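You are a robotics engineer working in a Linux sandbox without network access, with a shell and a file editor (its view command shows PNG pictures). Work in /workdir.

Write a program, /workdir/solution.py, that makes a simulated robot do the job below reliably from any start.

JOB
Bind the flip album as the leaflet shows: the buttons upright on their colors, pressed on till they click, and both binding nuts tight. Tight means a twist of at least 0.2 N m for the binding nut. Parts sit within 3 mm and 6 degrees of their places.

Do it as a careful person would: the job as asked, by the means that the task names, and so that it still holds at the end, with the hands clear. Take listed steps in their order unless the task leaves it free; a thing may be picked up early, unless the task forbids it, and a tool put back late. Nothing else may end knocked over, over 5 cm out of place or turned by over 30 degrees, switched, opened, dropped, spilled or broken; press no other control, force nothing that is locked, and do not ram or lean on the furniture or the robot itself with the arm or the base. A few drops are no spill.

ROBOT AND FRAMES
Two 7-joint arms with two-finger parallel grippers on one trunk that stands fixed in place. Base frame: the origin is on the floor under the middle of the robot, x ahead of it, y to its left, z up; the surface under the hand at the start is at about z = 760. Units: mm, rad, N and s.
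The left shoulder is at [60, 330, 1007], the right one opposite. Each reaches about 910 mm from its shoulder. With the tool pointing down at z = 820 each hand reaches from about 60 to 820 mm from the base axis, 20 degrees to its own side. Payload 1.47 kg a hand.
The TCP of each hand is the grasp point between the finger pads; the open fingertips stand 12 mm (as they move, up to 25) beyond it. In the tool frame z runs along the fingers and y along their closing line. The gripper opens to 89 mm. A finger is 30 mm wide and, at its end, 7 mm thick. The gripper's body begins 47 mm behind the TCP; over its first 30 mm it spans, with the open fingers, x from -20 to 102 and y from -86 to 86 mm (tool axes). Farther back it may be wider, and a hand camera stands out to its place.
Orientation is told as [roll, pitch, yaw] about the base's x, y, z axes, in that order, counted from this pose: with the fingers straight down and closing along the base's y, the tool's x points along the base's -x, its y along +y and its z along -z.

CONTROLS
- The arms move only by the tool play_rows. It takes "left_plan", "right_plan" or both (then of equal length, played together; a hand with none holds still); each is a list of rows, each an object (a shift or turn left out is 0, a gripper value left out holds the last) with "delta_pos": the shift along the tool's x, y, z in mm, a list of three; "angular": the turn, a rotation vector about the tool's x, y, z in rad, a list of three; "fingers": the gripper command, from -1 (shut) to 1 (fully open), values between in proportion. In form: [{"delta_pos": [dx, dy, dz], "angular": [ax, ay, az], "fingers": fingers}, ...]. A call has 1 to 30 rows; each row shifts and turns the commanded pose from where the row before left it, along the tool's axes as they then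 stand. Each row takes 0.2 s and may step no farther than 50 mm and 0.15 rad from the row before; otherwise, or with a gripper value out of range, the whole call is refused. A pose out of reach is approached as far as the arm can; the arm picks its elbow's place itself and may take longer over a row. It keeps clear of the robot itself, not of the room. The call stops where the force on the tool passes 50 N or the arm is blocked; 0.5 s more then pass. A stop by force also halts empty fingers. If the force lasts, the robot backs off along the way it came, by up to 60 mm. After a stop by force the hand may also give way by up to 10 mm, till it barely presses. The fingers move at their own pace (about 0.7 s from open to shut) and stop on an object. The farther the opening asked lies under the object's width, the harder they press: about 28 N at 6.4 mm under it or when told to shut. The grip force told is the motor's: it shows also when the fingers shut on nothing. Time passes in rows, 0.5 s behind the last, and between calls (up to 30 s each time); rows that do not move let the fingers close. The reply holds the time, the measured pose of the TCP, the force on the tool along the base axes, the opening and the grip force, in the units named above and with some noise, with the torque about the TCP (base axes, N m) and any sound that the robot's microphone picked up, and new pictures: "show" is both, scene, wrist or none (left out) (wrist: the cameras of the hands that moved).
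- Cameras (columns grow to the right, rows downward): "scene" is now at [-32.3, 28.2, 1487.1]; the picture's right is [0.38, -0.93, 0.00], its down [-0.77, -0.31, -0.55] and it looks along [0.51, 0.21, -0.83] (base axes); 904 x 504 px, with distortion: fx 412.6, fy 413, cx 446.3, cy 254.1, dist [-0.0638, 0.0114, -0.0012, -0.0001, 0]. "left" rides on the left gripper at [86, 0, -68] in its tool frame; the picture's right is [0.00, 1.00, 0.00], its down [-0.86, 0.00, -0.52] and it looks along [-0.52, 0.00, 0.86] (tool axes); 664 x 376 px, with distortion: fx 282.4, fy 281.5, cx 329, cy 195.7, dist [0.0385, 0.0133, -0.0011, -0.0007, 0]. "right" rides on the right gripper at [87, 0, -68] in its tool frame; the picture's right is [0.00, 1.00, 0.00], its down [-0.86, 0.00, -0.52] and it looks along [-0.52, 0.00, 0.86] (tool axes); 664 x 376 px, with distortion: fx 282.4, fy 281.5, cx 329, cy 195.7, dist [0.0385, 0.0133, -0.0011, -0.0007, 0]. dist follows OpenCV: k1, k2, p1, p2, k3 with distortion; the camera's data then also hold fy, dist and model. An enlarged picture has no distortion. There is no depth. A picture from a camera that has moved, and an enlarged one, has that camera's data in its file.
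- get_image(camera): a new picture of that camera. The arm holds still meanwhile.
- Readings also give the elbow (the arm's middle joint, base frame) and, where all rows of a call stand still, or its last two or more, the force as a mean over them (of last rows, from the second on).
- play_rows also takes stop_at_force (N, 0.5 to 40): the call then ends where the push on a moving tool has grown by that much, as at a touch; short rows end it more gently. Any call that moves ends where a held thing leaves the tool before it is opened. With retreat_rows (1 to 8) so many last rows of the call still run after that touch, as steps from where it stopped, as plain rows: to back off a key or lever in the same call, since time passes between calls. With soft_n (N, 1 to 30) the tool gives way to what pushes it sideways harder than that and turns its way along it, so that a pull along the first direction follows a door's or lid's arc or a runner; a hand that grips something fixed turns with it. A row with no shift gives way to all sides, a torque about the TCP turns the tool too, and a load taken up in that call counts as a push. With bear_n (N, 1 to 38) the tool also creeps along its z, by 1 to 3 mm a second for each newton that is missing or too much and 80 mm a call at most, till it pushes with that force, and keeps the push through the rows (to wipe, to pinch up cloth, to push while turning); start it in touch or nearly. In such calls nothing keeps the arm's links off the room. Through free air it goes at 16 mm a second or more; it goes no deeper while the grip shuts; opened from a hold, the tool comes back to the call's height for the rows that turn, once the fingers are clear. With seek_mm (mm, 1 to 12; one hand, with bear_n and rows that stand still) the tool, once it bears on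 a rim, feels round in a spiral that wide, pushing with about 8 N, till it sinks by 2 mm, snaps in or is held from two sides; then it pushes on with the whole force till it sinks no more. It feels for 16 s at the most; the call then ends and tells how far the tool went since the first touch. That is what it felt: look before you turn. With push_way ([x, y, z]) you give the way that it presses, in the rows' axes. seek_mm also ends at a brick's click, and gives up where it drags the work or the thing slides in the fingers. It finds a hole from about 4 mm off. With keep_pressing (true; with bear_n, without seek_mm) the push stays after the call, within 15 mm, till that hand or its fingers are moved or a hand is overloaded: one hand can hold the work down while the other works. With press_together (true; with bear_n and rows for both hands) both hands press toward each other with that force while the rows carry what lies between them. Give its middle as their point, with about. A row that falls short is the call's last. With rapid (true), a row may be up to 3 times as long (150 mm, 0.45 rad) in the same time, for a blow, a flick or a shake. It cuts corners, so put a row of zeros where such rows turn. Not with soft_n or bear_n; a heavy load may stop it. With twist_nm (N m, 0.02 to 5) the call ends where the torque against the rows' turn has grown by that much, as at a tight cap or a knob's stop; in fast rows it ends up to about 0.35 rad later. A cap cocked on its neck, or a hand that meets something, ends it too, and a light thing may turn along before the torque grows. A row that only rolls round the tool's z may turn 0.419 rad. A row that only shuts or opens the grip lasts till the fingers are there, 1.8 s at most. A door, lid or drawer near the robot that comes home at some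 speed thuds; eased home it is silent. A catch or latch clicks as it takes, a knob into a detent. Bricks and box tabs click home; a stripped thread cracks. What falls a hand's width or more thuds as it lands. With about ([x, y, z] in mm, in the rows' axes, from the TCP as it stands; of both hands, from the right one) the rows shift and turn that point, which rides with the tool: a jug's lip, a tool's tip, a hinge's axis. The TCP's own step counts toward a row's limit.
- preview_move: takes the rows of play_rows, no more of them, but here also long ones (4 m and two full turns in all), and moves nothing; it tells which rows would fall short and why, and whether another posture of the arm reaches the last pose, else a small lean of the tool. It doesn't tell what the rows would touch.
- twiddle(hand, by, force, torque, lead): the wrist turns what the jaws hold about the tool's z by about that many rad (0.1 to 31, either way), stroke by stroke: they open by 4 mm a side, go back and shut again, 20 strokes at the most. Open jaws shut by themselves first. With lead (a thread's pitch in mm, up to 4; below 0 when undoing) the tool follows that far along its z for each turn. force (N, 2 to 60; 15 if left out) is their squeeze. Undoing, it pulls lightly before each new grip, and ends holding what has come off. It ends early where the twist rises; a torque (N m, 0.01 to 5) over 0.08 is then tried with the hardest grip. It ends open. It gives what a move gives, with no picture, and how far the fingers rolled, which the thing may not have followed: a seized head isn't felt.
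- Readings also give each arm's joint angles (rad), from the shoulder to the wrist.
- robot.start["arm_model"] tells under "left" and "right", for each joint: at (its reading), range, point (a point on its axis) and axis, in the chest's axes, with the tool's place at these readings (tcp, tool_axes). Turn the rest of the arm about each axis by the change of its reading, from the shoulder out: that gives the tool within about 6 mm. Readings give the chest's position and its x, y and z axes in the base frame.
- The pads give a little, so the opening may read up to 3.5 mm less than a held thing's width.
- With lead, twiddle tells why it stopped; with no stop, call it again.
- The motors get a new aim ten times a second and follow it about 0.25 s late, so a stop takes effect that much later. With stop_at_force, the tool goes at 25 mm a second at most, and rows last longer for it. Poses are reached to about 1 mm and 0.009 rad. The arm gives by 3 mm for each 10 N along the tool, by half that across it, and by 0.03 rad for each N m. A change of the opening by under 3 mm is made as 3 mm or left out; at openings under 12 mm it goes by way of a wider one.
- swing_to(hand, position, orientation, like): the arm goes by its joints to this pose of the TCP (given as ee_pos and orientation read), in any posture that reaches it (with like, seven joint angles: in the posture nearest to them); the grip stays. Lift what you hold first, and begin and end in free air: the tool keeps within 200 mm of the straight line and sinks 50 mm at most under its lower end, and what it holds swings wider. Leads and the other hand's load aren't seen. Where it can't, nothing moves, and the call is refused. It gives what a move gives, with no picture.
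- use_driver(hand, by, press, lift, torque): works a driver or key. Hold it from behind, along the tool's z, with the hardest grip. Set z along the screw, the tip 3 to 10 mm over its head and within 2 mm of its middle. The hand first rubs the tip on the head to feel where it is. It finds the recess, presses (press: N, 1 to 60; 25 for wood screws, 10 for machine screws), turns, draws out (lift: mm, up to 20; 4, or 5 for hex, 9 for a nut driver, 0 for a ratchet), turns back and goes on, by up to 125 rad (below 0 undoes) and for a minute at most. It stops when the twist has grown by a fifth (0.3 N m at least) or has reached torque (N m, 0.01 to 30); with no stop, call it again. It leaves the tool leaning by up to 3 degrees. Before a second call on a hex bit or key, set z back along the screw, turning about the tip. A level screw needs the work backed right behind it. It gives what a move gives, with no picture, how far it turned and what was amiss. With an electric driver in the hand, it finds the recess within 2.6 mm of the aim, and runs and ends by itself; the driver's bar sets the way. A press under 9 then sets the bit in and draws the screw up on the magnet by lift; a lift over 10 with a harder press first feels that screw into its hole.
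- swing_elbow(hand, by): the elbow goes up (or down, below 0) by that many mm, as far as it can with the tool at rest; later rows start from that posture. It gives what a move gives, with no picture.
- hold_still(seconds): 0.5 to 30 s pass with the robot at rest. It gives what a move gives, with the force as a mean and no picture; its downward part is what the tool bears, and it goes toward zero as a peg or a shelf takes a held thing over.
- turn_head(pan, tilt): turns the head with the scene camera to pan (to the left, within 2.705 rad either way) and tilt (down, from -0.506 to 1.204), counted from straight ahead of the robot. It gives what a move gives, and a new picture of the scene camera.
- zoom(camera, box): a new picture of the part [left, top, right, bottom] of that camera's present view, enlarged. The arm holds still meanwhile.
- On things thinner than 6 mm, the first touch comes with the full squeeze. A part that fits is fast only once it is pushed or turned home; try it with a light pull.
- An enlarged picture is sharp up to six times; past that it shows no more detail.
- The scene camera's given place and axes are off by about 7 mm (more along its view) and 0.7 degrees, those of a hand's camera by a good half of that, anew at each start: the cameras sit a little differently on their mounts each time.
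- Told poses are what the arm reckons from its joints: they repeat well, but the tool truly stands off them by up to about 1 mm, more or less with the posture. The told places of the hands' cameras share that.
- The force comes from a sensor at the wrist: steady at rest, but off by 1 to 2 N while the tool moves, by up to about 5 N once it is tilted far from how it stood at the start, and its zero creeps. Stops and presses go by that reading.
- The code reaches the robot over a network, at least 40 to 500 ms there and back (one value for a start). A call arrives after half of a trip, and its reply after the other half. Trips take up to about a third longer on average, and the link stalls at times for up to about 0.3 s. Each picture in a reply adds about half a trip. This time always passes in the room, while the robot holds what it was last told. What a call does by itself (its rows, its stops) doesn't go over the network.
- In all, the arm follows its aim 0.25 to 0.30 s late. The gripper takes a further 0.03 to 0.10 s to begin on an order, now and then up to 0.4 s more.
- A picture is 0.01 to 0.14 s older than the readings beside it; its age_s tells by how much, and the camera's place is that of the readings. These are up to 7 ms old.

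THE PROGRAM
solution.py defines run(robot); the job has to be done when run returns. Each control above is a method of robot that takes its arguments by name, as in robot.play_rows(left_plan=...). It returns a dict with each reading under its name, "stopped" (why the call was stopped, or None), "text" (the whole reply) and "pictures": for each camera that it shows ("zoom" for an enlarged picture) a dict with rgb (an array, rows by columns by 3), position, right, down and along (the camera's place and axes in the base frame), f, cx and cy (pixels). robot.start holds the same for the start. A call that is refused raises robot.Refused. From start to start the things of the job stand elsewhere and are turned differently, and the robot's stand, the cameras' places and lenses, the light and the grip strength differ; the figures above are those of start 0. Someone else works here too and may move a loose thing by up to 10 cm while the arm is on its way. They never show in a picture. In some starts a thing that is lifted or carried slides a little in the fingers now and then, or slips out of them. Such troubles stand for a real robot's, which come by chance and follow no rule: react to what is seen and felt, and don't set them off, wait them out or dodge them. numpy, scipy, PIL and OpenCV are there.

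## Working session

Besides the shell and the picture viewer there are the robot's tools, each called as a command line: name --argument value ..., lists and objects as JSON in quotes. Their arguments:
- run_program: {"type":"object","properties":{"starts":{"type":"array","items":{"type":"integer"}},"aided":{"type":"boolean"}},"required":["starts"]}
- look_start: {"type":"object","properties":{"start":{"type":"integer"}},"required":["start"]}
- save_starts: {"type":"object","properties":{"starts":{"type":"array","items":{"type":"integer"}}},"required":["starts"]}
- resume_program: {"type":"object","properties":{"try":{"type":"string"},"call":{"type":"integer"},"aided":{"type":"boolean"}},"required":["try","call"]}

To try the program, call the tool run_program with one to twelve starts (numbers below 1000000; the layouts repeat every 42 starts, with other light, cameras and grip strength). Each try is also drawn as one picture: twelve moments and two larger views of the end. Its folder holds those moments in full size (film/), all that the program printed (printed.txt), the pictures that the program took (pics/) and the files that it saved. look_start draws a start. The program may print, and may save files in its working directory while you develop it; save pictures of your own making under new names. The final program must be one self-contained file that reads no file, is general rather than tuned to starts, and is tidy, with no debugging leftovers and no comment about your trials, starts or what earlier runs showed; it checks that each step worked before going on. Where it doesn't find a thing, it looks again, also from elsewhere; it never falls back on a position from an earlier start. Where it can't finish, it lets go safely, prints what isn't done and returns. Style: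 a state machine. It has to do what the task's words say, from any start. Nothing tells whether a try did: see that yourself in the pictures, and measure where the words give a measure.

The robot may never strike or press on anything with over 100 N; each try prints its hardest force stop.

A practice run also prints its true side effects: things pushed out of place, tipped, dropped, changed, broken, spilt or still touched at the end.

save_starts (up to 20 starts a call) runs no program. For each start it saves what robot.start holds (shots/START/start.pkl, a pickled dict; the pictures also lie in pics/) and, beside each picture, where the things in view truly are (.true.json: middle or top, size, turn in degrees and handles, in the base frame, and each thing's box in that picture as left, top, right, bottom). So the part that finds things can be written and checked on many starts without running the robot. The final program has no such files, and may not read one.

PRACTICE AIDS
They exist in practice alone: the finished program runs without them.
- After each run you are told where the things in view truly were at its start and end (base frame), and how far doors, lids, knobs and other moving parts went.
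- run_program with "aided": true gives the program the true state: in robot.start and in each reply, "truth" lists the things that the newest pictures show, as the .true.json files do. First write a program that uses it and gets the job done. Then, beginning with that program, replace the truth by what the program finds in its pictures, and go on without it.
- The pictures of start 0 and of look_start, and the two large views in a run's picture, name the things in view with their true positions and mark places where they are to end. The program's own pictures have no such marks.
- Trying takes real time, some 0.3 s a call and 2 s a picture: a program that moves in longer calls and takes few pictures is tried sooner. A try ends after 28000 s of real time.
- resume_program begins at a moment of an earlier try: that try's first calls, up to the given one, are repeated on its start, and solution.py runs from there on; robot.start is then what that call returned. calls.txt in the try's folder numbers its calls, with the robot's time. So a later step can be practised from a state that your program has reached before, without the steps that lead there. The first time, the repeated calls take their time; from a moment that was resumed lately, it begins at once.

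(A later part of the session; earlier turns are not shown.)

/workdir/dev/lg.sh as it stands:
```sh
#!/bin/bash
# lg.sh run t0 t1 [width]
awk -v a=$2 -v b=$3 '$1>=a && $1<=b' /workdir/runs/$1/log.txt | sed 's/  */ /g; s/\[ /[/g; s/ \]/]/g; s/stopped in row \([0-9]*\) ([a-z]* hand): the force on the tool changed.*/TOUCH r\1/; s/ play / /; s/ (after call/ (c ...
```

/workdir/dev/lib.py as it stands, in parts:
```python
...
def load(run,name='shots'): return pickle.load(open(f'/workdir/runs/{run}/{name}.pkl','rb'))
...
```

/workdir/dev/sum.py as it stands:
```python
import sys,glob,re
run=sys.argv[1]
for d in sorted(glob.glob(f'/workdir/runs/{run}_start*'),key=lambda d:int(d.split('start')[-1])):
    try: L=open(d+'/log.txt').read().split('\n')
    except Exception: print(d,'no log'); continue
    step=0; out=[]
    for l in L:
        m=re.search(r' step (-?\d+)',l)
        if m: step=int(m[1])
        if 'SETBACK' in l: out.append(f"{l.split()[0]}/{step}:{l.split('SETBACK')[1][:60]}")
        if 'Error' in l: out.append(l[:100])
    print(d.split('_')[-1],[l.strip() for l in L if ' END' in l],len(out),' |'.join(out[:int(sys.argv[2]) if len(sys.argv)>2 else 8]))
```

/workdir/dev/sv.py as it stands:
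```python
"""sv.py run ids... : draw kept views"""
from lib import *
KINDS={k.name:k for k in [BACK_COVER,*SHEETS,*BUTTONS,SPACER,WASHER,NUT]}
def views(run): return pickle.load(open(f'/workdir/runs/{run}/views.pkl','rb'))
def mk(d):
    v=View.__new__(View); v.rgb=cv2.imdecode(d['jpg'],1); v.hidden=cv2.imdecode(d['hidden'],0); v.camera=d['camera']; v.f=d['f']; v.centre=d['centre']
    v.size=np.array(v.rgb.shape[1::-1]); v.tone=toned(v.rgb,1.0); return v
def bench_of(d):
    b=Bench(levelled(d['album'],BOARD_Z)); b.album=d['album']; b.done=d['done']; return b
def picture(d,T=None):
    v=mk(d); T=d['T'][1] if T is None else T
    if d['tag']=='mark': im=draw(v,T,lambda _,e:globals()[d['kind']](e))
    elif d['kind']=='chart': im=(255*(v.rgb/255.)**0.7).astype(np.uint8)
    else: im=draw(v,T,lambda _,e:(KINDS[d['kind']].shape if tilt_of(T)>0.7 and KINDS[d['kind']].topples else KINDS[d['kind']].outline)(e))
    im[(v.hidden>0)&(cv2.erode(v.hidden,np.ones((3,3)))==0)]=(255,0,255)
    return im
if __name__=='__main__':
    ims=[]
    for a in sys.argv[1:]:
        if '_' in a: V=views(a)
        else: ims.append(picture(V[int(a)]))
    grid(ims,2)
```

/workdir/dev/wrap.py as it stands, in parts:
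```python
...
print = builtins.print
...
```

```bash
cd /workdir && python dev/sum.py 060 8 | cut -c1-420; T=$(grep -n "CHOOSE step 14" runs/060_start137/log.txt | head -1 | awk '{print $2}'); echo $T; dev/lg.sh 060_start137 $T 910 200 | head -130
```

```text
start127 ['1367.5 END 18'] 1 711.1/13: the bat button is not where it was seen
start129 ['1289.3 END 18'] 0 
start135 ['1204.1 END 18'] 0 
start136 ['1196.5 END 18'] 2 956.3/17: the fingers met something over the nut |977.1/17: the fingers met something over the nut
start137 ['904.8 END 14'] 25 125.2/2: the spacer slipped out of the fingers |194.7/3: the cream page slipped out of the fingers |376.6/7: the orange page slipped out of the fingers |798.5/14: the washer is not where it was seen |852.8/14: the right arm fell short |855.7/14: the right arm fell short |857.7/14: the right arm fell short |860.5/14: the right arm fell short
start138 ['1229.6 END 18'] 0 
start139 ['1436.0 END 18'] 0 
start140 ['1215.0 END 18'] 0 
start141 ['1534.6 END 18'] 4 1083.6/17: the fingers did not get hold of the nut |1102.8/17: the fingers did not get hold of the nut |1122.0/17: the fingers did not get hold of the nut |1197.6/17: the fingers did not get hold of the nut
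start142 ['1210.9 END 18'] 2 516.0/11: the fingers did not get hold of the ghost button |524.7/11: the ghost button is not where it was seen
start143 ['1402.7 END 18'] 2 592.1/10: the fingers did not get hold of the pumpkin button |602.3/10: the pumpkin button is not where it was seen
start144 ['1306.6 END 18'] 2 391.7/8: the spacer slipped out of the fingers |418.1/8: the spacer slipped out of the fingers
791.7
 791.7 c413 r 5 [410.4 157.2 940.2] [-0. -0. 1.58] F [0.2 -0.3 0.] w 70.4 0.1 
 791.7 measure#91 bat button 0.94 shift [0.24 -0.21 0.48] turn [-0.47 -0.35 0.19] [410.76 136.88 831.25] yaw 0.7 lean [-0.5 -0.4] | err [-0.21 -0.16 0.25] true yaw -89.0 tilt 0
 791.7 CHOOSE step 14 (c 414)
 791.7 plan washer right BIND gap 12 w 17 G [-4. 6.93 18.96] yaw 120.0 lean [0. 0.] tool [340.63 217.21 797.56] yaw 119.9 lean [0. 0.] goal [442.78 219.37 824.36] yaw -179.5 lean [0. 0.] cpu 0.2
 791.7 LOOK step 14 (c 414)
 794.5 c415 r 7 [334.5 228.1 888.9] [0. 0. 2.1] F [0.3 -0.4 0.3] w 70.4 0.1 
 794.5 measure#92 washer 0.28 shift [-3.14 -1.65 -0.9] tilt 9 [341.67 208.42 777.68] yaw -0.0 lean [6.8 6.] | err [18.48 1.63 7.9] true yaw -64.0 tilt 180
 798.5 c417 r 14 [327.7 200.5 888.9] [0. -0. -2.62] F [0.5 -0.2 0.2] w 70.4 0.0 q [0.8 0.5 0.4 1.6 -0.2 1.1 0.7] 
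 798.5 measure#93 washer 0.45 shift [-14.65 -0.9 2.02] tilt 31 [330.72 209.92 780.37] yaw -3.8 lean [-18. 24.8] | err [6.97 2.38 10.82] true yaw -64.0 tilt 180
 798.5 !! SETBACK the washer is not where it was seen
 798.5 RECOVER step 14 (c 418)
 798.5 SEARCH step 14 (c 418)
 801.7 c419 r 10 [364.7 189.8 955.9] [0. 0. -1.57] F [0.2 -0.1 0.1] w 70.4 0.1 
 801.7 sightings#94 2 of 2 missing []
 801.7 washer 0.76 [-103.69 23.22 -9.85] yaw 0.1 lean [1.7 0.8] tilt 2
 801.7 washer 0.64 [16.68 9.44 55.7] yaw 0.4 lean [20.5 3.] tilt 21
 804.9 c421 r 6 [323. 187.2 880.1] [0. 0. -1.57] F [0.1 -0.2 0.] w 70.4 0.0 
 804.9 measure#96 washer 0.82 shift [0.36 0.71 1.27] tilt 179 [323.65 207.62 767.3] yaw -18.5 lean [-136.5 115.3] | err [0.62 0.59 1.1] true yaw -64.0 tilt 180
 804.9 CHOOSE step 14 (c 422)
 804.9 plan washer right RELAY gap 6 w 17 G [2.07 -7.73 -25.26] yaw 0.0 lean [109.6 142.8] tool [331.06 208.63 791.7] yaw -166.8 lean [1. -0.8] goal [424.72 -110.61 775.] yaw 90.0 lean [-90. -155.9] c
 804.9 PICK step 14 (c 422)
 809.2 c423 r 12 [331.6 208.3 821.8] [-0.01 0.01 -2.91] F [0.4 -0.5 -0.2] w 23.1 0.0 q [0.9 0.6 0.3 1.7 -0.2 0.9 1.] 
 811.6 c424 r 9 3.0 [331.4 208.3 813.8] [-0.01 0.01 -2.91] F [0.4 -0.3 0.1] w 23.1 0.2 
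 814.1 c425 r 9 3.0 [331.8 208.6 804.1] [-0.02 0.02 -2.91] F [0.2 -0.1 -0.1] w 23.1 0.1 
 816.7 c426 r 9 3.0 [330.6 208.7 791.7] [-0.02 0.02 -2.91] F [0.2 -0.4 0.7] w 23.1 0.3 TOUCH r9
 817.8 c427 r 1 [330.8 208.5 791.9] [-0.01 0.02 -2.91] F [0.3 -2.5 0.9] w 16.0 18.2 
 819.0 c428 r 3 [330.8 209. 804.1] [-0.02 0.02 -2.91] F [0.4 -0.6 -0.2] w 16.0 17.8 
 819.0 CARRY step 14 (c 428)
 822.9 c429 r 16 [422.6 -103.2 820.6] [-0.01 -0.01 -1.31] F [0.4 -0.3 -0.1] w 16.0 17.5 q [0.1 0.1 0.4 2.4 -0.1 0.7 -1.2] 
 822.9 SET_DOWN step 14 (c 429)
 825.1 c430 r 8 3.0 [422.7 -103. 806.8] [0. 0. -1.31] F [0.4 -0.4 0.] w 16.0 18.4 
 827.1 c431 r 8 3.0 [422.9 -102.8 800.9] [0. 0. -1.31] F [0.4 -0.3 0.1] w 16.0 17.2 TOUCH r7
 828.2 c432 r 1 [422.9 -102.8 800.9] [0. 0. -1.3] F [0.5 -0.2 0.] w 21.1 0.1 
 829.5 c433 r 3 [422.3 -102.6 823.8] [0. 0. -1.3] F [0.3 -0.4 -0.3] w 21.1 0.1 
 829.5 CHOOSE step 14 (c 433)
 829.5 plan washer right RELAY gap 12 w 17 G [5.02 2.9 -24.64] yaw 30.0 lean [-72.8 126.1] tool [430.52 -110.62 799.64] yaw 180.0 lean [0. 34.4] goal [354.39 254.97 789.8] yaw 150.0 lean [0. 74.] cpu 
 829.5 LOOK step 14 (c 433)
 834.5 c434 r 16 [404.3 -111.2 888.2] [0. 0. 3.14] F [0.2 -0.5 -0.2] w 69.7 0.0 q [0.1 -0.1 0.4 2.4 0.1 0.8 0.5] 
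 834.5 measure#97 washer 0.93 shift [0.99 -0.84 1.14] tilt 179 [425.72 -111.46 776.15] yaw -95.1 lean [-18.6 178.5] | err [0.71 -0.46 0.94] true yaw 38.0 tilt 180
 834.5 CHOOSE step 14 (c 435)
 834.5 plan washer right RELAY gap 6 w 17 G [2.9 -5.02 -24.64] yaw -60.0 lean [126.1 72.8] tool [430.77 -112.78 799.84] yaw 167.0 lean [7.8 33.] goal [354.39 254.97 789.8] yaw -120.0 lean [0. 74.] cpu
 834.5 PICK step 14 (c 435)
 838.8 c436 r 8 [431.2 -113. 830.] [-0. -0.59 2.92] F [0.4 -0.2 0.] w 22.4 0.0 
 841.3 c437 r 9 3.0 [431. -113.1 822.5] [-0. -0.59 2.92] F [0.5 -0.4 -0.1] w 22.4 0.0 
 843.7 c438 r 9 3.0 [431.1 -113. 812.7] [-0. -0.59 2.92] F [0.6 -0.4 0.] w 22.4 0.1 
 846.0 c439 r 8 3.0 [430.9 -112.8 800.7] [-0. -0.59 2.92] F [0.7 -0.3 -0.1] w 22.4 0.1 
 847.0 c440 r 1 [430.9 -112.7 800.7] [-0. -0.59 2.92] F [0.7 -0.3 0.1] w 16.7 22.6 
 848.3 c441 r 3 [430.9 -112.9 812.4] [-0. -0.59 2.92] F [0.6 -0.4 -0.3] w 16.7 21.9 
 848.3 CARRY step 14 (c 441)
 852.8 c442 r 18 [343.8 199.8 818.5] [-0.07 0.98 3.07] F [0.6 -0.7 -0.1] w 16.7 22.2 q [1.2 0.6 0.2 1.9 -1.4 1. 2.4] 
 852.8 !! SETBACK the right arm fell short
 852.8 RECOVER step 14 (c 442)
 854.6 c443 r 2 [343.8 200.9 822.] [-0.07 0.98 3.07] F [0.3 -0.7 -0.3] w 16.7 22.5 
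 854.6 CARRY step 14 (c 443)
 855.7 c444 r 5 [344.1 200.8 822.1] [-0.07 0.98 3.07] F [0.4 -0.8 -0.2] w 16.7 21.4 
 855.7 !! SETBACK the right arm fell short
 855.7 RECOVER step 14 (c 444)
 856.6 c445 r 1 [344. 200.9 823.] [-0.07 0.98 3.07] F [0.4 -0.7 -0.2] w 16.7 22.1 
 856.6 CARRY step 14 (c 445)
 857.7 c446 r 5 [344.1 200.9 823.] [-0.07 0.98 3.07] F [0.5 -0.8 -0.2] w 16.7 21.3 
 857.7 !! SETBACK the right arm fell short
 857.7 RECOVER step 14 (c 446)
 858.5 c447 r 1 [344.1 200.9 823.] [-0.07 0.98 3.07] F [0.6 -0.7 -0.4] w 16.7 22.3 
 858.5 UNLOAD step 14 (c 447)
 858.5 CARRY step 14 (c 447)
 860.5 c448 r 5 [344.1 200.9 823.] [-0.07 0.98 3.07] F [0.4 -0.7 -0.3] w 16.7 22.0 
 860.5 !! SETBACK the right arm fell short
 860.5 RECOVER step 14 (c 448)
 861.4 c449 r 1 [344.1 200.9 823.] [-0.07 0.98 3.07] F [0.4 -0.7 -0.4] w 16.7 21.8 
 861.4 CARRY step 14 (c 449)
 862.5 c450 r 5 [344.1 200.9 823.] [-0.07 0.98 3.07] F [0.4 -0.6 -0.2] w 16.7 21.9 
 862.5 !! SETBACK the right arm fell short
 862.5 RECOVER step 14 (c 450)
 863.3 c451 r 1 [344.1 200.9 823.] [-0.07 0.98 3.07] F [0.6 -0.6 -0.4] w 16.7 22.1 
 863.3 CARRY step 14 (c 451)
 864.4 c452 r 5 [344.1 200.9 823.] [-0.07 0.98 3.07] F [0.4 -0.6 -0.3] w 16.7 21.2 
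 864.4 !! SETBACK the right arm fell short
 864.4 RECOVER step 14 (c 452)
 865.3 c453 r 1 [344.1 200.9 823.] [-0.07 0.98 3.07] F [0.4 -0.6 -0.4] w 16.7 21.7 
 865.3 CARRY step 14 (c 453)
 866.4 c454 r 5 [344.1 200.9 823.] [-0.07 0.98 3.07] F [0.5 -0.7 -0.3] w 16.7 22.3 
 866.4 !! SETBACK the right arm fell short
 866.4 RECOVER step 14 (c 454)
 867.2 c455 r 1 [344.1 200.9 823.] [-0.07 0.98 3.07] F [0.5 -0.6 -0.4] w 16.7 22.3 
 867.2 UNLOAD step 14 (c 455)
 867.2 CARRY step 14 (c 455)
 869.2 c456 r 5 [344. 200.9 823.] [-0.07 0.98 3.07] F [0.5 -0.6 -0.3] w 16.7 21.7 
 869.2 !! SETBACK the right arm fell short
 869.2 RECOVER step 14 (c 456)
 870.2 c457 r 1 [344.1 200.9 823.] [-0.07 0.98 3.07] F [0.5 -0.6 -0.3] w 16.7 22.2 
 870.2 CARRY step 14 (c 457)
 871.2 c458 r 5 [344.1 200.9 823.] [-0.07 0.98 3.07] F [0.5 -0.7 -0.2] w 16.7 21.4 
 871.2 !! SETBACK the right arm fell short
 871.2 RECOVER step 14 (c 458)
 872.1 c459 r 1 [344.1 200.9 823.] [-0.07 0.98 3.07] F [0.4 -0.6 -0.3] w 16.7 21.5 
 872.1 CARRY step 14 (c 459)
 873.2 c460 r 5 [344.1 200.9 823.] [-0.07 0.98 3.07] F [0.3 -0.7 -0.2] w 16.7 22.4 
 873.2 !! SETBACK the right arm fell short
 873.2 RECOVER step 14 (c 460)
 874.1 c461 r 1 [344.1 200.9 823.] [-0.07 0.98 3.07] F [0.4 -0.5 -0.3] w 16.7 22.4 
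 874.1 CARRY step 14 (c 461)
 875.2 c462 r 5 [344.1 200.9 823.] [-0.07 0.98 3.07] F [0.4 -0.7 -0.4] w 16.7 21.9 
 875.2 !! SETBACK the right arm fell short
 875.2 RECOVER step 14 (c 462)
 876.0 c463 r 1 [344.1 200.9 823.] [-0.07 0.98 3.07] F [0.5 -0.6 -0.3] w 16.7 21.7 
 876.0 UNLOAD step 14 (c 463)
 876.0 CARRY step 14 (c 463)
 878.0 c464 r 5 [344.1 200.9 823.] [-0.07 0.98 3.07] F [0.4 -0.6 -0.4] w 16.7 21.7 
 878.0 !! SETBACK the right arm fell short
 878.0 RECOVER step 14 (c 464)
 878.9 c465 r 1 [344.1 200.9 823.] [-0.07 0.98 3.07] F [0.4 -0.6 -0.4] w 16.7 22.0 
 878.9 CARRY step 14 (c 465)
 880.0 c466 r 5 [344.1 200.9 823.] [-0.07 0.98 3.07] F [0.4 -0.7 -0.4] w 16.7 22.1 
 880.0 !! SETBACK the right arm fell short
 880.0 RECOVER step 14 (c 466)
 880.9 c467 r 1 [344.1 200.9 823.] [-0.07 0.98 3.07] F [0.4 -0.6 -0.2] w 16.7 22.6 
 880.9 CARRY step 14 (c 467)
 881.9 c468 r 5 [344.1 200.9 823.] [-0.07 0.98 3.07] F [0.5 -0.7 -0.3] w 16.7 21.8 
 881.9 !! SETBACK the right arm fell short
 881.9 RECOVER step 14 (c 468)
 882.8 c469 r 1 [344.1 200.9 823.] [-0.07 0.98 3.07] F [0.4 -0.6 -0.2] w 16.7 21.9 
 882.8 CARRY step 14 (c 469)
 883.9 c470 r 5 [344.1 200.9 823.] [-0.07 0.98 3.07] F [0.5 -0.8 -0.2] w 16.7 21.8 
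 883.9 !! SETBACK the right arm fell short
 883.9 RECOVER step 14 (c 470)
 884.8 c471 r 1 [344.1 200.9 823.] [-0.07 0.98 3.07] F [0.4 -0.5 -0.3] w 16.7 21.5 
 884.8 UNLOAD step 14 (c 471)
 884.8 CARRY step 14 (c 471)
 886.7 c472 r 5 [344.1 200.9 823.] [-0.07 0.98 3.07] F [0.5 -0.6 -0.2] w 16.7 22.0 
 886.7 !! SETBACK the right arm fell short
```

```bash
cd /workdir && sed -n '440,446p' runs/060_start137/calls.txt | cut -c1-400; cat dev/exp_reach.py | head -60; python - <<'E'
import pickle
s=pickle.load(open('/workdir/shots/0/start.pkl','rb'))
for j in s['arm_model']['right']['joints'] if 'joints' in s['arm_model']['right'] else [s['arm_model']['right']]: print(j)
E
dev/lg.sh 060_start137 190 215 200 | head -30;  dev/lg.sh 060_start137 372 400 200 | head -30
```

```text
440 847.0 s play_rows
441 848.3 s play_rows
442 852.8 s play_rows
443 854.6 s play_rows
444 855.7 s play_rows
445 856.6 s play_rows
446 857.7 s play_rows

def run(robot):
    link = Link(robot)
    L, R = Hand(link, 'left'), Hand(link, 'right')
    np.set_printoptions(precision=2, suppress=True, linewidth=200)
    def show(h, tag): print(tag, f"{link.now['t']:.0f}", np.array(h.reading('ee_pos')).round(), 'q', np.array(h.reading('joint angles')), 'elbow', np.array(h.reading('elbow')).round(), 'roll', round(h.roll(h.pose), 2))
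    def rest(h, like):
        h.go(raised(h.aim, 1000 - h.aim[2, 3]), 40.0)
        h.go(h.rest_pose(), 40.0); show(h, '  parked')
        link.call('swing_to', hand=h.name, position=h.reading('ee_pos'), orientation=h.reading('orientation'), like=[*like, h.reading('joint angles')[6]])
        h.aim = h.pose
    show(L, 'start')
    rest(L, (0.0, -0.7, -0.45, 2.18, -0.3, 1.5)); show(L, 'swung')
    link.call('swing_elbow', hand='left', by=200); show(L, 'elbow up')
    for x, y, yaw in ((693, 16, 0.09), (650, 450, 2.0), (400, 0, 3.0), (600, 100, -2), (420, 500, 1.5), (690, 200, 0.6)):
        try:
            L.go(tool_at((x, y, 920), yaw, (0, -0.15, 0))); show(L, 'at')
        except Setback as e: print(e); show(L, 'at')
        rest(L, (0.0, -0.7, -0.45, 2.18, -0.3, 1.5)); show(L, '  swung')
{'at': [1.03166, -0.39811, -0.36163, 2.03505, -0.13753, 1.4837, -2.43124], 'range': [[-3.05433, 3.05433], [-2.02458, 2.05949], [-3.05433, 3.05433], [-0.05236, 3.15905], [-3.05433, 3.05433], [-1.65806, 3.10669], [-3.05433, 3.05433]], 'point': [[60.0, -330.0, 0.0], [60.0, -330.0, 0.0], [1.7, -427.5, 270.1], [40.9, -398.1, 289.1], [312.0, -179.8, 335.2], [312.0, -179.8, 335.2], [369.6, -130.4, 238.1]], 'axis': [[0.0, 0.0, 1.0], [-0.8581, 0.5134, 0.0], [-0.199, -0.3326, 0.9218], [-0.6353, 0.76, 0.1371], [0.7563, 0.6482, -0.0886], [-0.6507, 0.7594, 0.0005], [-0.0016, -0.0007, -1.0]], 'slides': [False, False, False, False, False, False, False], 'tcp': [369.3, -130.5, 88.3], 'tool_axes': [[-1.0, 0.0019, 0.0016], [0.0019, 1.0, -0.0007], [-0.0016, -0.0007, -1.0]]}
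 190.3 c110 l 1 [476.6 500.1 793.2] [0. 0. 1.57] F [0. 0.6 -0.1] w 58.1 21.6 
 191.6 c111 l 3 [476.2 499.9 805.1] [0. 0. 1.57] F [-0.2 0.5 -0.3] w 58.1 22.1 
 191.6 CARRY step 3 (c 111)
 194.7 c112 l 15 [399.1 275.3 853.4] [0. -0. 1.57] F [-0.5 0.5 0.] w 52.0 0.1 q [0.1 -0.2 0.1 2.7 0. 0.7 -1.4] stopped in row 12 (left hand): the held thing left the tool; the commanded pose is now th
 194.7 !! SETBACK the cream page slipped out of the fingers
 194.7 RECOVER step 3 (c 112)
 194.7 SEARCH step 3 (c 112)
 200.4 c113 l 25 [399.1 255.8 956.7] [0. 0. -1.57] F [0. 0.2 0.3] w 70.0 0.0 q [-0.4 -0.5 0.6 2.5 0.3 1.1 1.5] 
 200.4 sightings#24 1 of 2 missing ['cream page']
 200.4 cream page 0.74 [-18.22 132.73 8.89] yaw 6.9 lean [-1.9 10.5] tilt 11
 203.8 c115 l 5 [405.7 292.1 895.6] [-0. 0. -1.57] F [-0.1 0.2 0.1] w 70.0 0.0 
 203.8 measure#26 cream page 0.79 shift [-0.24 -1.67 -1.23] tilt 10 [406.27 310.96 773.66] yaw 7.2 lean [0.1 9.6] | err [-0.38 -0.04 -0.27] true yaw -83.0 tilt 9
 203.8 CHOOSE step 3 (c 116)
 203.8 plan cream page left BIND gap 12 w 21.2 G [-9. -22. 25.44] yaw 90.0 lean [0. 0.] tool [404.43 287.98 799.74] yaw 97.2 lean [0.1 9.6] goal [424.62 180.43 795.64] yaw 0.0 lean [0. 0.] cpu 0.0
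 203.8 PICK step 3 (c 116)
 210.1 c117 l 25 [409.4 288. 829.3] [0.16 -0.03 1.69] F [-0.4 0.3 -0.2] w 33.3 0.1 q [-0.1 -0. 0.3 2.5 0. 0.8 -1.4] 
 212.6 c118 l 9 3.0 [408.3 288. 821.2] [0.16 -0.03 1.7] F [0. 0.3 0.1] w 33.3 0.1 
 372.1 c217 l 1 [372.9 499.7 792.] [0. -0. 1.57] F [0.3 0.4 0.5] w 58.1 19.1 
 373.3 c218 l 3 [372.7 499.4 804.5] [0. -0. 1.57] F [0. 0.3 -0.1] w 58.1 19.5 
 373.3 CARRY step 7 (c 218)
 376.6 c219 l 14 [376.8 226.3 862.4] [0. -0.01 1.57] F [-0.1 0. 0.3] w 50.0 0.0 q [-0.2 -0.3 0.5 2.7 0.2 0.8 -1.4] stopped in row 13 (left hand): the held thing left the tool; the commanded pose is no
 376.6 !! SETBACK the orange page slipped out of the fingers
 376.6 RECOVER step 7 (c 219)
 376.6 SEARCH step 7 (c 219)
 382.3 c220 l 25 [376.9 206.6 956.4] [0. 0. -1.57] F [0. 0.4 0.3] w 70.0 0.1 q [-0.7 -0.8 0.9 2.4 0.6 1.3 1.4] 
 382.3 sightings#47 0 of 2 missing ['orange page']
 382.3 fallen#49 orange page 0.61 shift [42.78 -29.95 -27.1] [419.66 196.86 819.12] yaw -2.1 lean [-5.3 4.9] | err [52.84 -59.95 33.2] true yaw -85.0 tilt 42
```

```bash
cd /workdir && grep -l "fell short" runs/0[45][0-9]_*/log.txt runs/06*/log.txt | while read f; do echo $f $(grep -c "fell short" $f); grep -B1 "fell short" $f | head -1 | sed 's/  */ /g' | cut -c1-190; done
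```

```text
runs/050_start45/log.txt 1
 344.1 c35 play l 8 [351.1 168.2 825.6] [ 0.73 0.05 -1.52] F [-0.4 -0.1 -0.1] w 24.1 24.8 
runs/053_start85/log.txt 14
 654.8 c381 play r 1 [467. 95.4 960.1] [ 0. -0.01 0.24] F [1. 0.1 0.3] w 69.7 0.1 
runs/060_start137/log.txt 21
 852.8 c442 play r 18 [343.8 199.8 818.5] [-0.07 0.98 3.07] F [ 0.6 -0.7 -0.1] w 16.7 22.2 q [ 1.2 0.6 0.2 1.9 -1.4 1. 2.4] 
```

```bash
cd /workdir && dev/lg.sh 060_start141 1055 1240 210 | grep -v " c[0-9]* [lr] [0-9]* 3.0" | head -80; grep "nut" runs/060_start141/log.txt | head -3
```

```text
 1055.9 c508 l 6 [598.5 239. 951.1] [0. -0. 1.44] F [1.1 0. 0.7] w 69.5 0.1 Tz -0.01 
 1055.9 measure#93 nut 0.84 shift [0.21 -0.08 2.24] turn [-0.36 -0.17 -5.09] [595.83 219.54 843.6] yaw -5.0 lean [-0.4 -0.2] 
 1055.9 CHOOSE step 17 (c 509)
 1055.9 plan nut right BIND gap 12 w 24.8 G [-9.64 0. 15.65] yaw 0.0 lean [0. -4.6] tool [708.15 -35.78 793.78] yaw -7.6 lean [-0.6 -4.5] goal [595.68 139.62 841.36] yaw 15.0 lean [0. 0.] cpu 0.0
 1055.9 LOOK step 17 (c 509)
 1060.9 c510 l 19 [330.9 541.3 1059.4] [-0. 0. 2.27] F [1.3 -0.3 0.7] w 69.5 0.0 q [-0.6 -0.5 -0.1 2.2 -0. 1.4 -1.5] Tz -0.01 
 1062.3 c511 swin l 0 [329.8 540.2 1060.4] [-0. 0. 2.27] F [1.2 0. 0.8] w 69.5 0.2 Tz -0.01 
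 1069.1 c512 r 28 [717.6 -48.1 888.3] [0.1 -0.17 -0.14] F [-0.6 0.6 0.] w 69.3 0.0 q [0.4 0.8 0.1 1.2 -0. 1. -2.6] Tz -0.05 
 1069.1 measure#94 nut 0.76 shift [8.39 -0.24 0.25] tilt 180 [726.06 -37.3 760.38] yaw -50.0 lean [33.4 -176.6] 
 1069.1 CHOOSE step 17 (c 513)
 1069.1 plan nut right RELAY gap 12 w 12.0 G [3.64 13.57 -35.03] yaw 75.0 lean [-140.7 37.7] tool [707.09 -36.66 803.9] yaw -3.6 lean [-2.2 -34.1] goal [495.27 103.87 778.79] yaw -120.0 lean [-63.6 -63.7] cpu 0
 1069.1 PICK step 17 (c 513)
 1074.1 c514 r 6 [707.6 -37.1 833.7] [-0. -0.59 -0.06] F [0.3 0.4 -0.4] w 23.9 0.1 Tz -0.06 
 1082.5 c518 r 1 [707.5 -37. 801.7] [0. -0.6 -0.06] F [0.5 0.4 -0.4] w 6.1 0.1 Tz -0.07 
 1083.6 c519 r 1 [707.5 -37. 801.7] [0. -0.6 -0.06] F [0.5 0.2 -0.6] w 23.9 0.0 Tz -0.05 
 1083.6 !! SETBACK the fingers did not get hold of the nut
 1083.6 RECOVER step 17 (c 519)
 1085.4 c520 r 5 [707.2 -36.8 837.4] [0. -0.6 -0.06] F [0.8 0.4 -0.9] w 23.9 0.2 Tz -0.07 
 1085.4 CHOOSE step 17 (c 520)
 1085.4 plan nut right RELAY gap 12 w 12.0 G [3.64 13.57 -35.03] yaw 75.0 lean [-140.7 37.7] tool [707.09 -36.66 803.9] yaw -3.6 lean [-2.2 -34.1] goal [495.27 103.87 778.79] yaw -120.0 lean [-63.6 -63.7] cpu 0
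 1085.4 LOOK step 17 (c 520)
 1088.1 c521 r 6 [721.1 -48. 898.1] [0.09 -0.17 -0.07] F [-0.7 0.3 0.1] w 69.9 0.1 Tz -0.04 
 1088.1 measure#95 nut 0.77 shift [4.9 -0.08 -8.07] tilt 180 [725.86 -37.63 760.74] yaw 62.0 lean [-2.6 -179.8] 
 1088.1 CHOOSE step 17 (c 522)
 1088.1 plan nut right RELAY gap 12 w 12.0 G [7.02 -12.17 -35.03] yaw -60.0 lean [126.1 72.8] tool [707.62 -37.22 803.65] yaw -3.6 lean [-2.2 -34.1] goal [495.27 103.87 778.79] yaw 0.0 lean [-77.9 -45.] cpu 0.8
 1088.1 PICK step 17 (c 522)
 1093.3 c523 r 6 [707.9 -37. 837.] [0. -0.59 -0.06] F [0.4 0.7 -0.3] w 23.5 0.1 Tz -0.09 
 1101.5 c527 r 1 [708.7 -37.1 801.7] [-0. -0.6 -0.06] F [0.6 0.4 -0.5] w 5.7 0.1 Tz -0.07 
 1102.8 c528 r 1 [708.8 -37.2 801.7] [-0. -0.6 -0.06] F [0.7 0.7 -0.7] w 24.4 0.0 Tz -0.09 
 1102.8 !! SETBACK the fingers did not get hold of the nut
 1102.8 RECOVER step 17 (c 528)
 1104.5 c529 r 5 [708.9 -38.1 840.5] [-0. -0.6 -0.06] F [0.3 0.6 -1.1] w 24.4 0.0 Tz -0.09 
 1104.5 CHOOSE step 17 (c 529)
 1104.5 plan nut right RELAY gap 12 w 12.0 G [7.02 -12.17 -35.03] yaw -60.0 lean [126.1 72.8] tool [707.62 -37.22 803.65] yaw -3.6 lean [-2.2 -34.1] goal [495.27 103.87 778.79] yaw 0.0 lean [-77.9 -45.] cpu 0.8
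 1104.5 LOOK step 17 (c 529)
 1107.3 c530 r 6 [721.5 -48.3 897.1] [0.09 -0.18 -0.07] F [-0.7 0.4 0.2] w 69.5 0.0 Tz -0.04 
 1107.3 measure#96 nut 0.77 shift [4.5 0.58 -8.44] tilt 180 [726.01 -37.55 760.13] yaw 55.1 lean [56.4 -170.7] 
 1107.3 CHOOSE step 17 (c 531)
 1107.3 plan nut right RELAY gap 12 w 12.0 G [13.57 -3.64 -35.03] yaw -15.0 lean [37.7 140.7] tool [707.42 -37.15 803.64] yaw -3.6 lean [-2.2 -34.1] goal [495.27 103.87 778.79] yaw -30.0 lean [-63.6 -63.7] cpu 
 1107.3 PICK step 17 (c 531)
 1112.7 c532 r 6 [708. -36.9 834.] [-0. -0.6 -0.06] F [0.7 0.2 -0.7] w 23.5 0.1 Tz -0.06 
 1120.9 c536 r 1 [708.3 -37.1 802.1] [-0. -0.59 -0.06] F [0.2 0.3 -0.8] w 5.2 0.1 Tz -0.06 
 1122.0 c537 r 1 [708.3 -37.1 802.] [-0. -0.59 -0.06] F [0.2 0.4 -0.8] w 23.9 0.0 Tz -0.07 
 1122.0 !! SETBACK the fingers did not get hold of the nut
 1122.0 RECOVER step 17 (c 537)
 1123.8 c538 r 5 [708. -37.1 840.3] [-0. -0.59 -0.06] F [0.4 0.3 -1.1] w 23.9 0.2 Tz -0.04 
 1123.8 CHOOSE step 17 (c 538)
 1123.8 plan nut right RELAY gap 12 w 12.0 G [13.57 -3.64 -35.03] yaw -15.0 lean [37.7 140.7] tool [707.42 -37.15 803.64] yaw -3.6 lean [-2.2 -34.1] goal [495.27 103.87 778.79] yaw -30.0 lean [-63.6 -63.7] cpu 
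 1123.8 LOOK step 17 (c 538)
 1155.7 c539 r 6 [721.4 -48.3 897.6] [0.09 -0.18 -0.08] F [-0.3 0. -0.1] w 69.5 0.1 Tz -0.03 
 1155.7 measure#97 nut 0.75 shift [4.53 -0.03 -8.39] tilt 180 [725.83 -38.1 760.17] yaw 31.4 lean [20. -178.6] 
 1155.7 CHOOSE step 17 (c 540)
 1155.7 plan nut right RELAY gap 12 w 12.0 G [13.57 -3.64 -35.03] yaw -15.0 lean [37.7 140.7] tool [707.32 -37.68 803.67] yaw -3.6 lean [-2.2 -34.] goal [495.27 103.87 778.79] yaw -30.0 lean [-63.6 -63.7] cpu 3
 1155.7 PICK step 17 (c 540)
 1188.3 c541 r 6 [707.9 -37.1 834.9] [-0.01 -0.59 -0.06] F [0.4 0.3 -0.7] w 23.9 0.1 Tz -0.06 
 1196.5 c545 r 1 [708.7 -37.4 802.2] [0.01 -0.59 -0.07] F [0. 0.3 -0.6] w 4.0 0.1 Tz -0.05 
 1197.6 c546 r 1 [708.7 -37.4 802.2] [0.01 -0.59 -0.07] F [0.1 0.3 -0.7] w 23.9 0.0 Tz -0.06 
 1197.6 !! SETBACK the fingers did not get hold of the nut
 1197.6 RECOVER step 17 (c 546)
 1199.3 c547 r 5 [708. -37.2 840.] [0.01 -0.59 -0.07] F [0.4 0.2 -0.9] w 23.9 0.1 Tz -0.04 
 1205.9 c548 r 29 [330.7 -540.9 1059.3] [0.01 0. -1.8] F [-1.1 0.6 0.] w 23.9 0.1 q [0.1 -0.6 -0.6 2.2 -0.3 1.4 -1.7] Tz -0.02 
 1206.9 c549 swin r 0 [329.6 -539.6 1060.] [0. 0. -1.8] F [-1.3 0.2 0.] w 23.9 0.1 Tz -0.02 
 1206.9 CHOOSE step 17 (c 549)
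 1206.9 plan nut left RELAY gap 12 w 12.0 G [13.57 -3.64 -35.03] yaw -15.0 lean [37.7 140.7] tool [707.32 -37.68 803.67] yaw -3.6 lean [-2.2 -34.] goal [655.25 148.92 778.79] yaw -90.0 lean [-86.9 23.3] cpu 37.
 1206.9 LOOK step 17 (c 549)
    9.4        nut 0.85 [64.07 32.72 19.2 ] yaw 6.1 lean [0.4 0.2] tilt 0
    9.4        nut 0.75 [ 142.13 -215.98   12.39] yaw -7.6 lean [0.1 1.2] tilt 1
  845.1    plan nut left BIND gap 12 w 24.8 G [ 0.    0.   16.35] yaw 15.0 lean [0. 0.] tool [640.45 211.98 800.3 ] yaw 21.1 lean [0. 0.] goal [595.29 219.94 841.54] yaw -59.8 lean [0. 0.] cpu 0.1
```

```bash
cd /workdir && dev/lg.sh 060_start136 935 1010 210 | head -60; grep "nut" runs/060_start136/log.txt | head -3
```

```text
 935.2 c476 l 1 [545.4 69. 860.9] [0. 0. 1.44] F [-0.6 -0.2 0.] w 24.8 20.6 Tz 0.22 
 936.0 c477 l 1 [545.5 68.8 860.9] [0. 0. 1.36] F [-0.2 -0.4 -0.1] w 24.8 21.2 Tz 0.24 
 936.8 c478 l 1 [545.5 68.9 860.9] [0. 0. 1.28] F [-0.3 -0.5 -0.3] w 24.8 20.9 Tz 0.27 
 937.6 c479 l 1 [545.5 69.1 860.9] [0. 0. 1.2] F [-0.4 0. 0.] w 24.8 21.1 Tz 0.22 
 938.4 c480 l 1 [545.3 68.7 861.] [0. 0. 1.12] F [-0.4 -0.6 -0.2] w 24.8 21.1 Tz 0.16 
 939.4 c481 l 1 [546. 69.7 860.7] [0. 0. 1.11] F [-0.1 -0.7 -0.2] w 36.9 0.0 Tz -0.01 
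 940.5 c482 l 2 [546.1 69.8 873.8] [-0. 0. 1.11] F [-0.2 -0.4 -0.2] w 36.9 0.0 Tz -0.01 
 940.5 CHECK step 16 (c 482)
 942.4 c483 l 6 [555.5 87.5 950.9] [0.01 0. 1.11] F [-0.1 -0.7 -0.2] w 69.8 0.0 Tz -0.01 
 942.4 measure#89 nut 0.93 shift [-0.63 0.37 1.94] turn [-0.32 0.19 6.51] [545.22 69.56 843.08] yaw 6.6 lean [-0.3 0.2] 
 942.4 CHOOSE step 17 (c 484)
 942.4 plan nut left BIND gap 12 w 24.8 G [-8.35 4.82 15.65] yaw -30.0 lean [-2.3 -4.] tool [645.5 391.06 793.58] yaw -29.2 lean [-2.2 -4.] goal [545.92 -10.81 841.14] yaw -30.0 lean [0. 0.] cpu 0.0
 942.4 LOOK step 17 (c 484)
 949.3 c485 l 30 [634.3 324.9 900.8] [0.16 -0.03 -1.31] F [-0.3 -0.6 0.] w 69.8 0.0 q [0.2 0.3 -0.2 1.9 0. 0.8 1.8] Tz 0.0 
 951.3 c486 l 7 [651.1 374.1 888.1] [0.11 -0.16 -0.52] F [-0.2 -0.6 0.] w 69.8 0.0 Tz 0.01 
 951.3 measure#90 nut 0.88 shift [0.06 0.76 0.11] tilt 0 [654.05 387.14 778.04] yaw 0.5 lean [-0.1 0.4] 
 951.3 CHOOSE step 17 (c 487)
 951.3 plan nut left BIND gap 12 w 24.8 G [-8.35 4.82 15.65] yaw -30.0 lean [-2.3 -4.] tool [645.69 391.87 793.62] yaw -29.5 lean [-2.3 -4.] goal [545.92 -10.81 841.14] yaw -30.0 lean [0. 0.] cpu 0.0
 951.3 PICK step 17 (c 487)
 955.0 c488 l 5 [645.7 392. 827.8] [-0. -0.08 -0.51] F [0. -0.3 0.2] w 36.9 0.0 Tz 0.0 
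 956.3 c489 l 9 3.0 [646. 391.5 826.6] [0. -0.08 -0.51] F [-0.5 -0.5 0.4] w 36.9 0.0 Tz -0.01 TOUCH r4
 956.3 !! SETBACK the fingers met something over the nut
 956.3 RECOVER step 17 (c 489)
 957.6 c490 l 3 [646.1 392. 847.] [0. -0.08 -0.51] F [-0.4 -0.4 -0.3] w 36.9 0.0 Tz 0.01 
 957.6 CHOOSE step 17 (c 490)
 957.6 LOOK step 17 (c 490)
 959.5 c491 l 4 [649.4 375.4 889.1] [0.11 -0.16 -0.53] F [-0.5 -0.5 0.1] w 69.8 0.0 Tz 0.0 
 959.5 measure#91 nut 0.88 shift [-0.45 0.15 0.08] tilt 1 [653.72 387.29 778.05] yaw 0.5 lean [-0.1 0.5] 
 959.5 CHOOSE step 17 (c 492)
 959.5 CHOOSE step 17 (c 492)
 959.5 plan nut left BIND gap 6 w 24.8 G [0. 0. 16.35] yaw -120.0 lean [0. 0.] tool [653.76 387.28 794.33] yaw -119.5 lean [0. 0.] goal [545.92 -10.81 841.14] yaw 45.0 lean [0. 0.] cpu 0.1
 959.5 LOOK step 17 (c 492)
 966.4 c493 l 15 [643.8 369.8 887.9] [0. -0. -2.08] F [-0.3 -0.4 -0.3] w 69.8 0.1 q [-0. 0.5 -0. 1.7 0. 1. 1.] Tz -0.01 
 966.4 measure#92 nut 0.85 shift [1.22 -0.06 0.07] tilt 0 [654.96 387.22 778.04] yaw 0.5 lean [-0. -0.1] 
 966.4 CHOOSE step 17 (c 494)
 966.4 plan nut left BIND gap 6 w 24.8 G [0. 0. 18.35] yaw 60.0 lean [0. 0.] tool [654.96 387.22 796.39] yaw 60.5 lean [0. 0.] goal [545.92 -10.81 841.14] yaw -135.0 lean [0. 0.] cpu 0.1
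 966.4 PICK step 17 (c 494)
 974.3 c495 l 25 [625.5 387.8 838.1] [0. 0. 1.05] F [-0.3 -0.5 -0.3] w 30.7 0.1 q [-0.5 0.5 0.4 1.8 -0.3 0.9 -2.] Tz -0.01 
 977.1 c496 l 15 3.0 [644.1 387.9 827.9] [-0. 0. 1.05] F [-1. 0. 1.9] w 30.7 0.1 q [-0.4 0.6 0.4 1.7 -0.3 0.9 -2.] Tz 0.01 TOUCH r11
 977.1 !! SETBACK the fingers met something over the nut
 977.1 RECOVER step 17 (c 496)
 978.4 c497 l 3 [643.4 387.3 846.6] [0. 0. 1.05] F [-0.2 -0.4 -0.3] w 30.7 0.1 Tz -0.01 
 978.4 CHOOSE step 17 (c 497)
 978.4 LOOK step 17 (c 497)
 980.4 c498 l 4 [643.5 404.6 886.8] [0. 0. 1.05] F [-0.4 -0.4 -0.3] w 69.8 0.1 Tz 0.0 
 980.4 measure#93 nut 0.83 shift [-1.24 -0.91 -0.09] tilt 1 [653.81 386.33 777.95] yaw 0.5 lean [-0.1 0.5] 
 980.4 CHOOSE step 17 (c 499)
 980.4 CHOOSE step 17 (c 499)
 980.4 plan nut left BIND gap 12 w 24.8 G [-9.64 0. 15.65] yaw 180.0 lean [-0. -4.6] tool [644.18 386.25 793.56] yaw -179.5 lean [0. -4.6] goal [545.92 -10.81 841.14] yaw 105.0 lean [0. 0.] cpu 0.0
 980.4 PICK step 17 (c 499)
 988.2 c500 l 18 [616.6 386.3 822.5] [0. 0.07 -3.13] F [-0.3 -0.4 -0.1] w 36.9 0.1 q [-0.2 0.4 0.1 1.9 -0. 0.7 -0.1] Tz 0.01 
 994.9 c501 l 30 3.0 [641.8 386.6 816.] [0. 0.07 -3.13] F [-0.3 -0.5 -0.1] w 36.9 0.0 q [-0.2 0.5 0.1 1.8 -0. 0.7 -0.1] Tz 0.0 
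 996.1 c502 l 3 3.0 [644. 386.7 814.7] [0. 0.07 -3.13] F [-0.3 -0.5 -0.1] w 36.9 0.1 Tz 0.01 
 998.5 c503 l 9 3.0 [644.5 386.3 805.2] [-0.01 0.08 -3.13] F [-0.3 -0.3 -0.2] w 36.9 0.1 Tz -0.01 
 1000.9 c504 l 9 3.0 [644. 386.2 793.] [-0.01 0.08 -3.13] F [-0.4 -0.3 -0.2] w 36.9 0.2 Tz 0.0 
 1002.6 c505 l 1 [643.9 386.1 793.] [-0.01 0.08 -3.13] F [-0.4 -0.4 -0.2] w 24.8 20.8 Tz 0.01 
 1003.8 c506 l 3 [644.2 385.9 805.6] [-0. 0.08 -3.13] F [-0.5 -0.4 -0.7] w 24.8 20.6 Tz -0.01 
 1003.8 CARRY step 17 (c 506)
 1008.5 c507 l 20 [540.9 -32.5 877.8] [-0. 0.08 -1.31] F [-0.6 -0.3 -0.6] w 24.8 21.0 q [0.7 0.6 -0.1 1.5 -0. 1.1 2.5] Tz -0.02 
 1008.5 ALIGN step 17 (c 507)
    8.9        nut 0.85 [126.36 355.62  15.24] yaw 0.8 lean [ 0.5 -0.5] tilt 1
    8.9        nut 0.76 [125.11 102.36  16.96] yaw 3.1 lean [ 0.5 -1.2] tilt 1
  733.9    plan nut left BIND gap 12 w 24.8 G [-1.61 -0.43 16.29] yaw 15.0 lean [ 1.2 -4.4] tool [652.75 131.73 794.23] yaw 18.1 lean [ 1.4 -4.4] goal [545.59  70.12 841.36] yaw -75.0 lean [0. 0.] cpu 0.2
```

```bash
cd /workdir/dev && dev=1; ../dev/lg.sh 060_start141 1207 1300 210 | grep -v " c[0-9]* [lr] [0-9]* 3.0" | head -12; python sv.py 060_start141 94 95 97 98 060_start136 90 92
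```

```text
 1243.7 c550 l 30 [693.3 -48.5 898.2] [0.19 -0.04 -1.9] F [0.8 -0.5 1.1] w 69.5 0.0 q [0.5 0.9 0.1 0.9 -0.1 1.1 1.8] Tz -0.01 
 1244.6 c551 l 1 [693.4 -48. 892.5] [0.19 -0.04 -1.9] F [0.5 -0.1 1.5] w 69.5 0.1 Tz -0.01 
 1244.6 measure#98 nut 0.79 shift [5.44 2.31 -8.11] tilt 180 [726.65 -36.33 760.47] yaw 160.0 lean [179.4 10.3] 
 1244.6 CHOOSE step 17 (c 552)
 1244.6 CHOOSE step 17 (c 552)
 1244.6 plan nut left RELAY gap 12 w 12.0 G [12.17 7.02 -35.03] yaw 30.0 lean [-72.8 126.1] tool [712.62 -35.26 795.49] yaw -3.4 lean [-2.4 -34.3] goal [655.24 193.92 778.79] yaw 60.0 lean [90. 0.] cpu 0.9
 1244.6 LOOK step 17 (c 552)
 1254.1 c553 l 27 [712.7 -8.5 887.] [-0.2 -0.02 0.99] F [0.7 -0.2 1.3] w 69.5 0.0 q [0.2 1. 0.6 1. -0.6 1.1 -1.5] Tz -0.02 
 1254.1 measure#99 nut 0.74 shift [-0.35 -0.42 0.41] tilt 180 [726.27 -36.72 760.87] yaw -93.5 lean [100.2 -149.2] 
 1254.1 CHOOSE step 17 (c 554)
 1254.1 plan nut left RELAY gap 12 w 12.0 G [-13.57 3.64 -35.03] yaw 165.0 lean [-37.7 -140.7] tool [712.69 -35.58 795.19] yaw -3.6 lean [-2.3 -34.1] goal [655.25 148.92 778.79] yaw 90.0 lean [-86.9 23.3] cpu 1
 1254.1 PICK step 17 (c 554)
```

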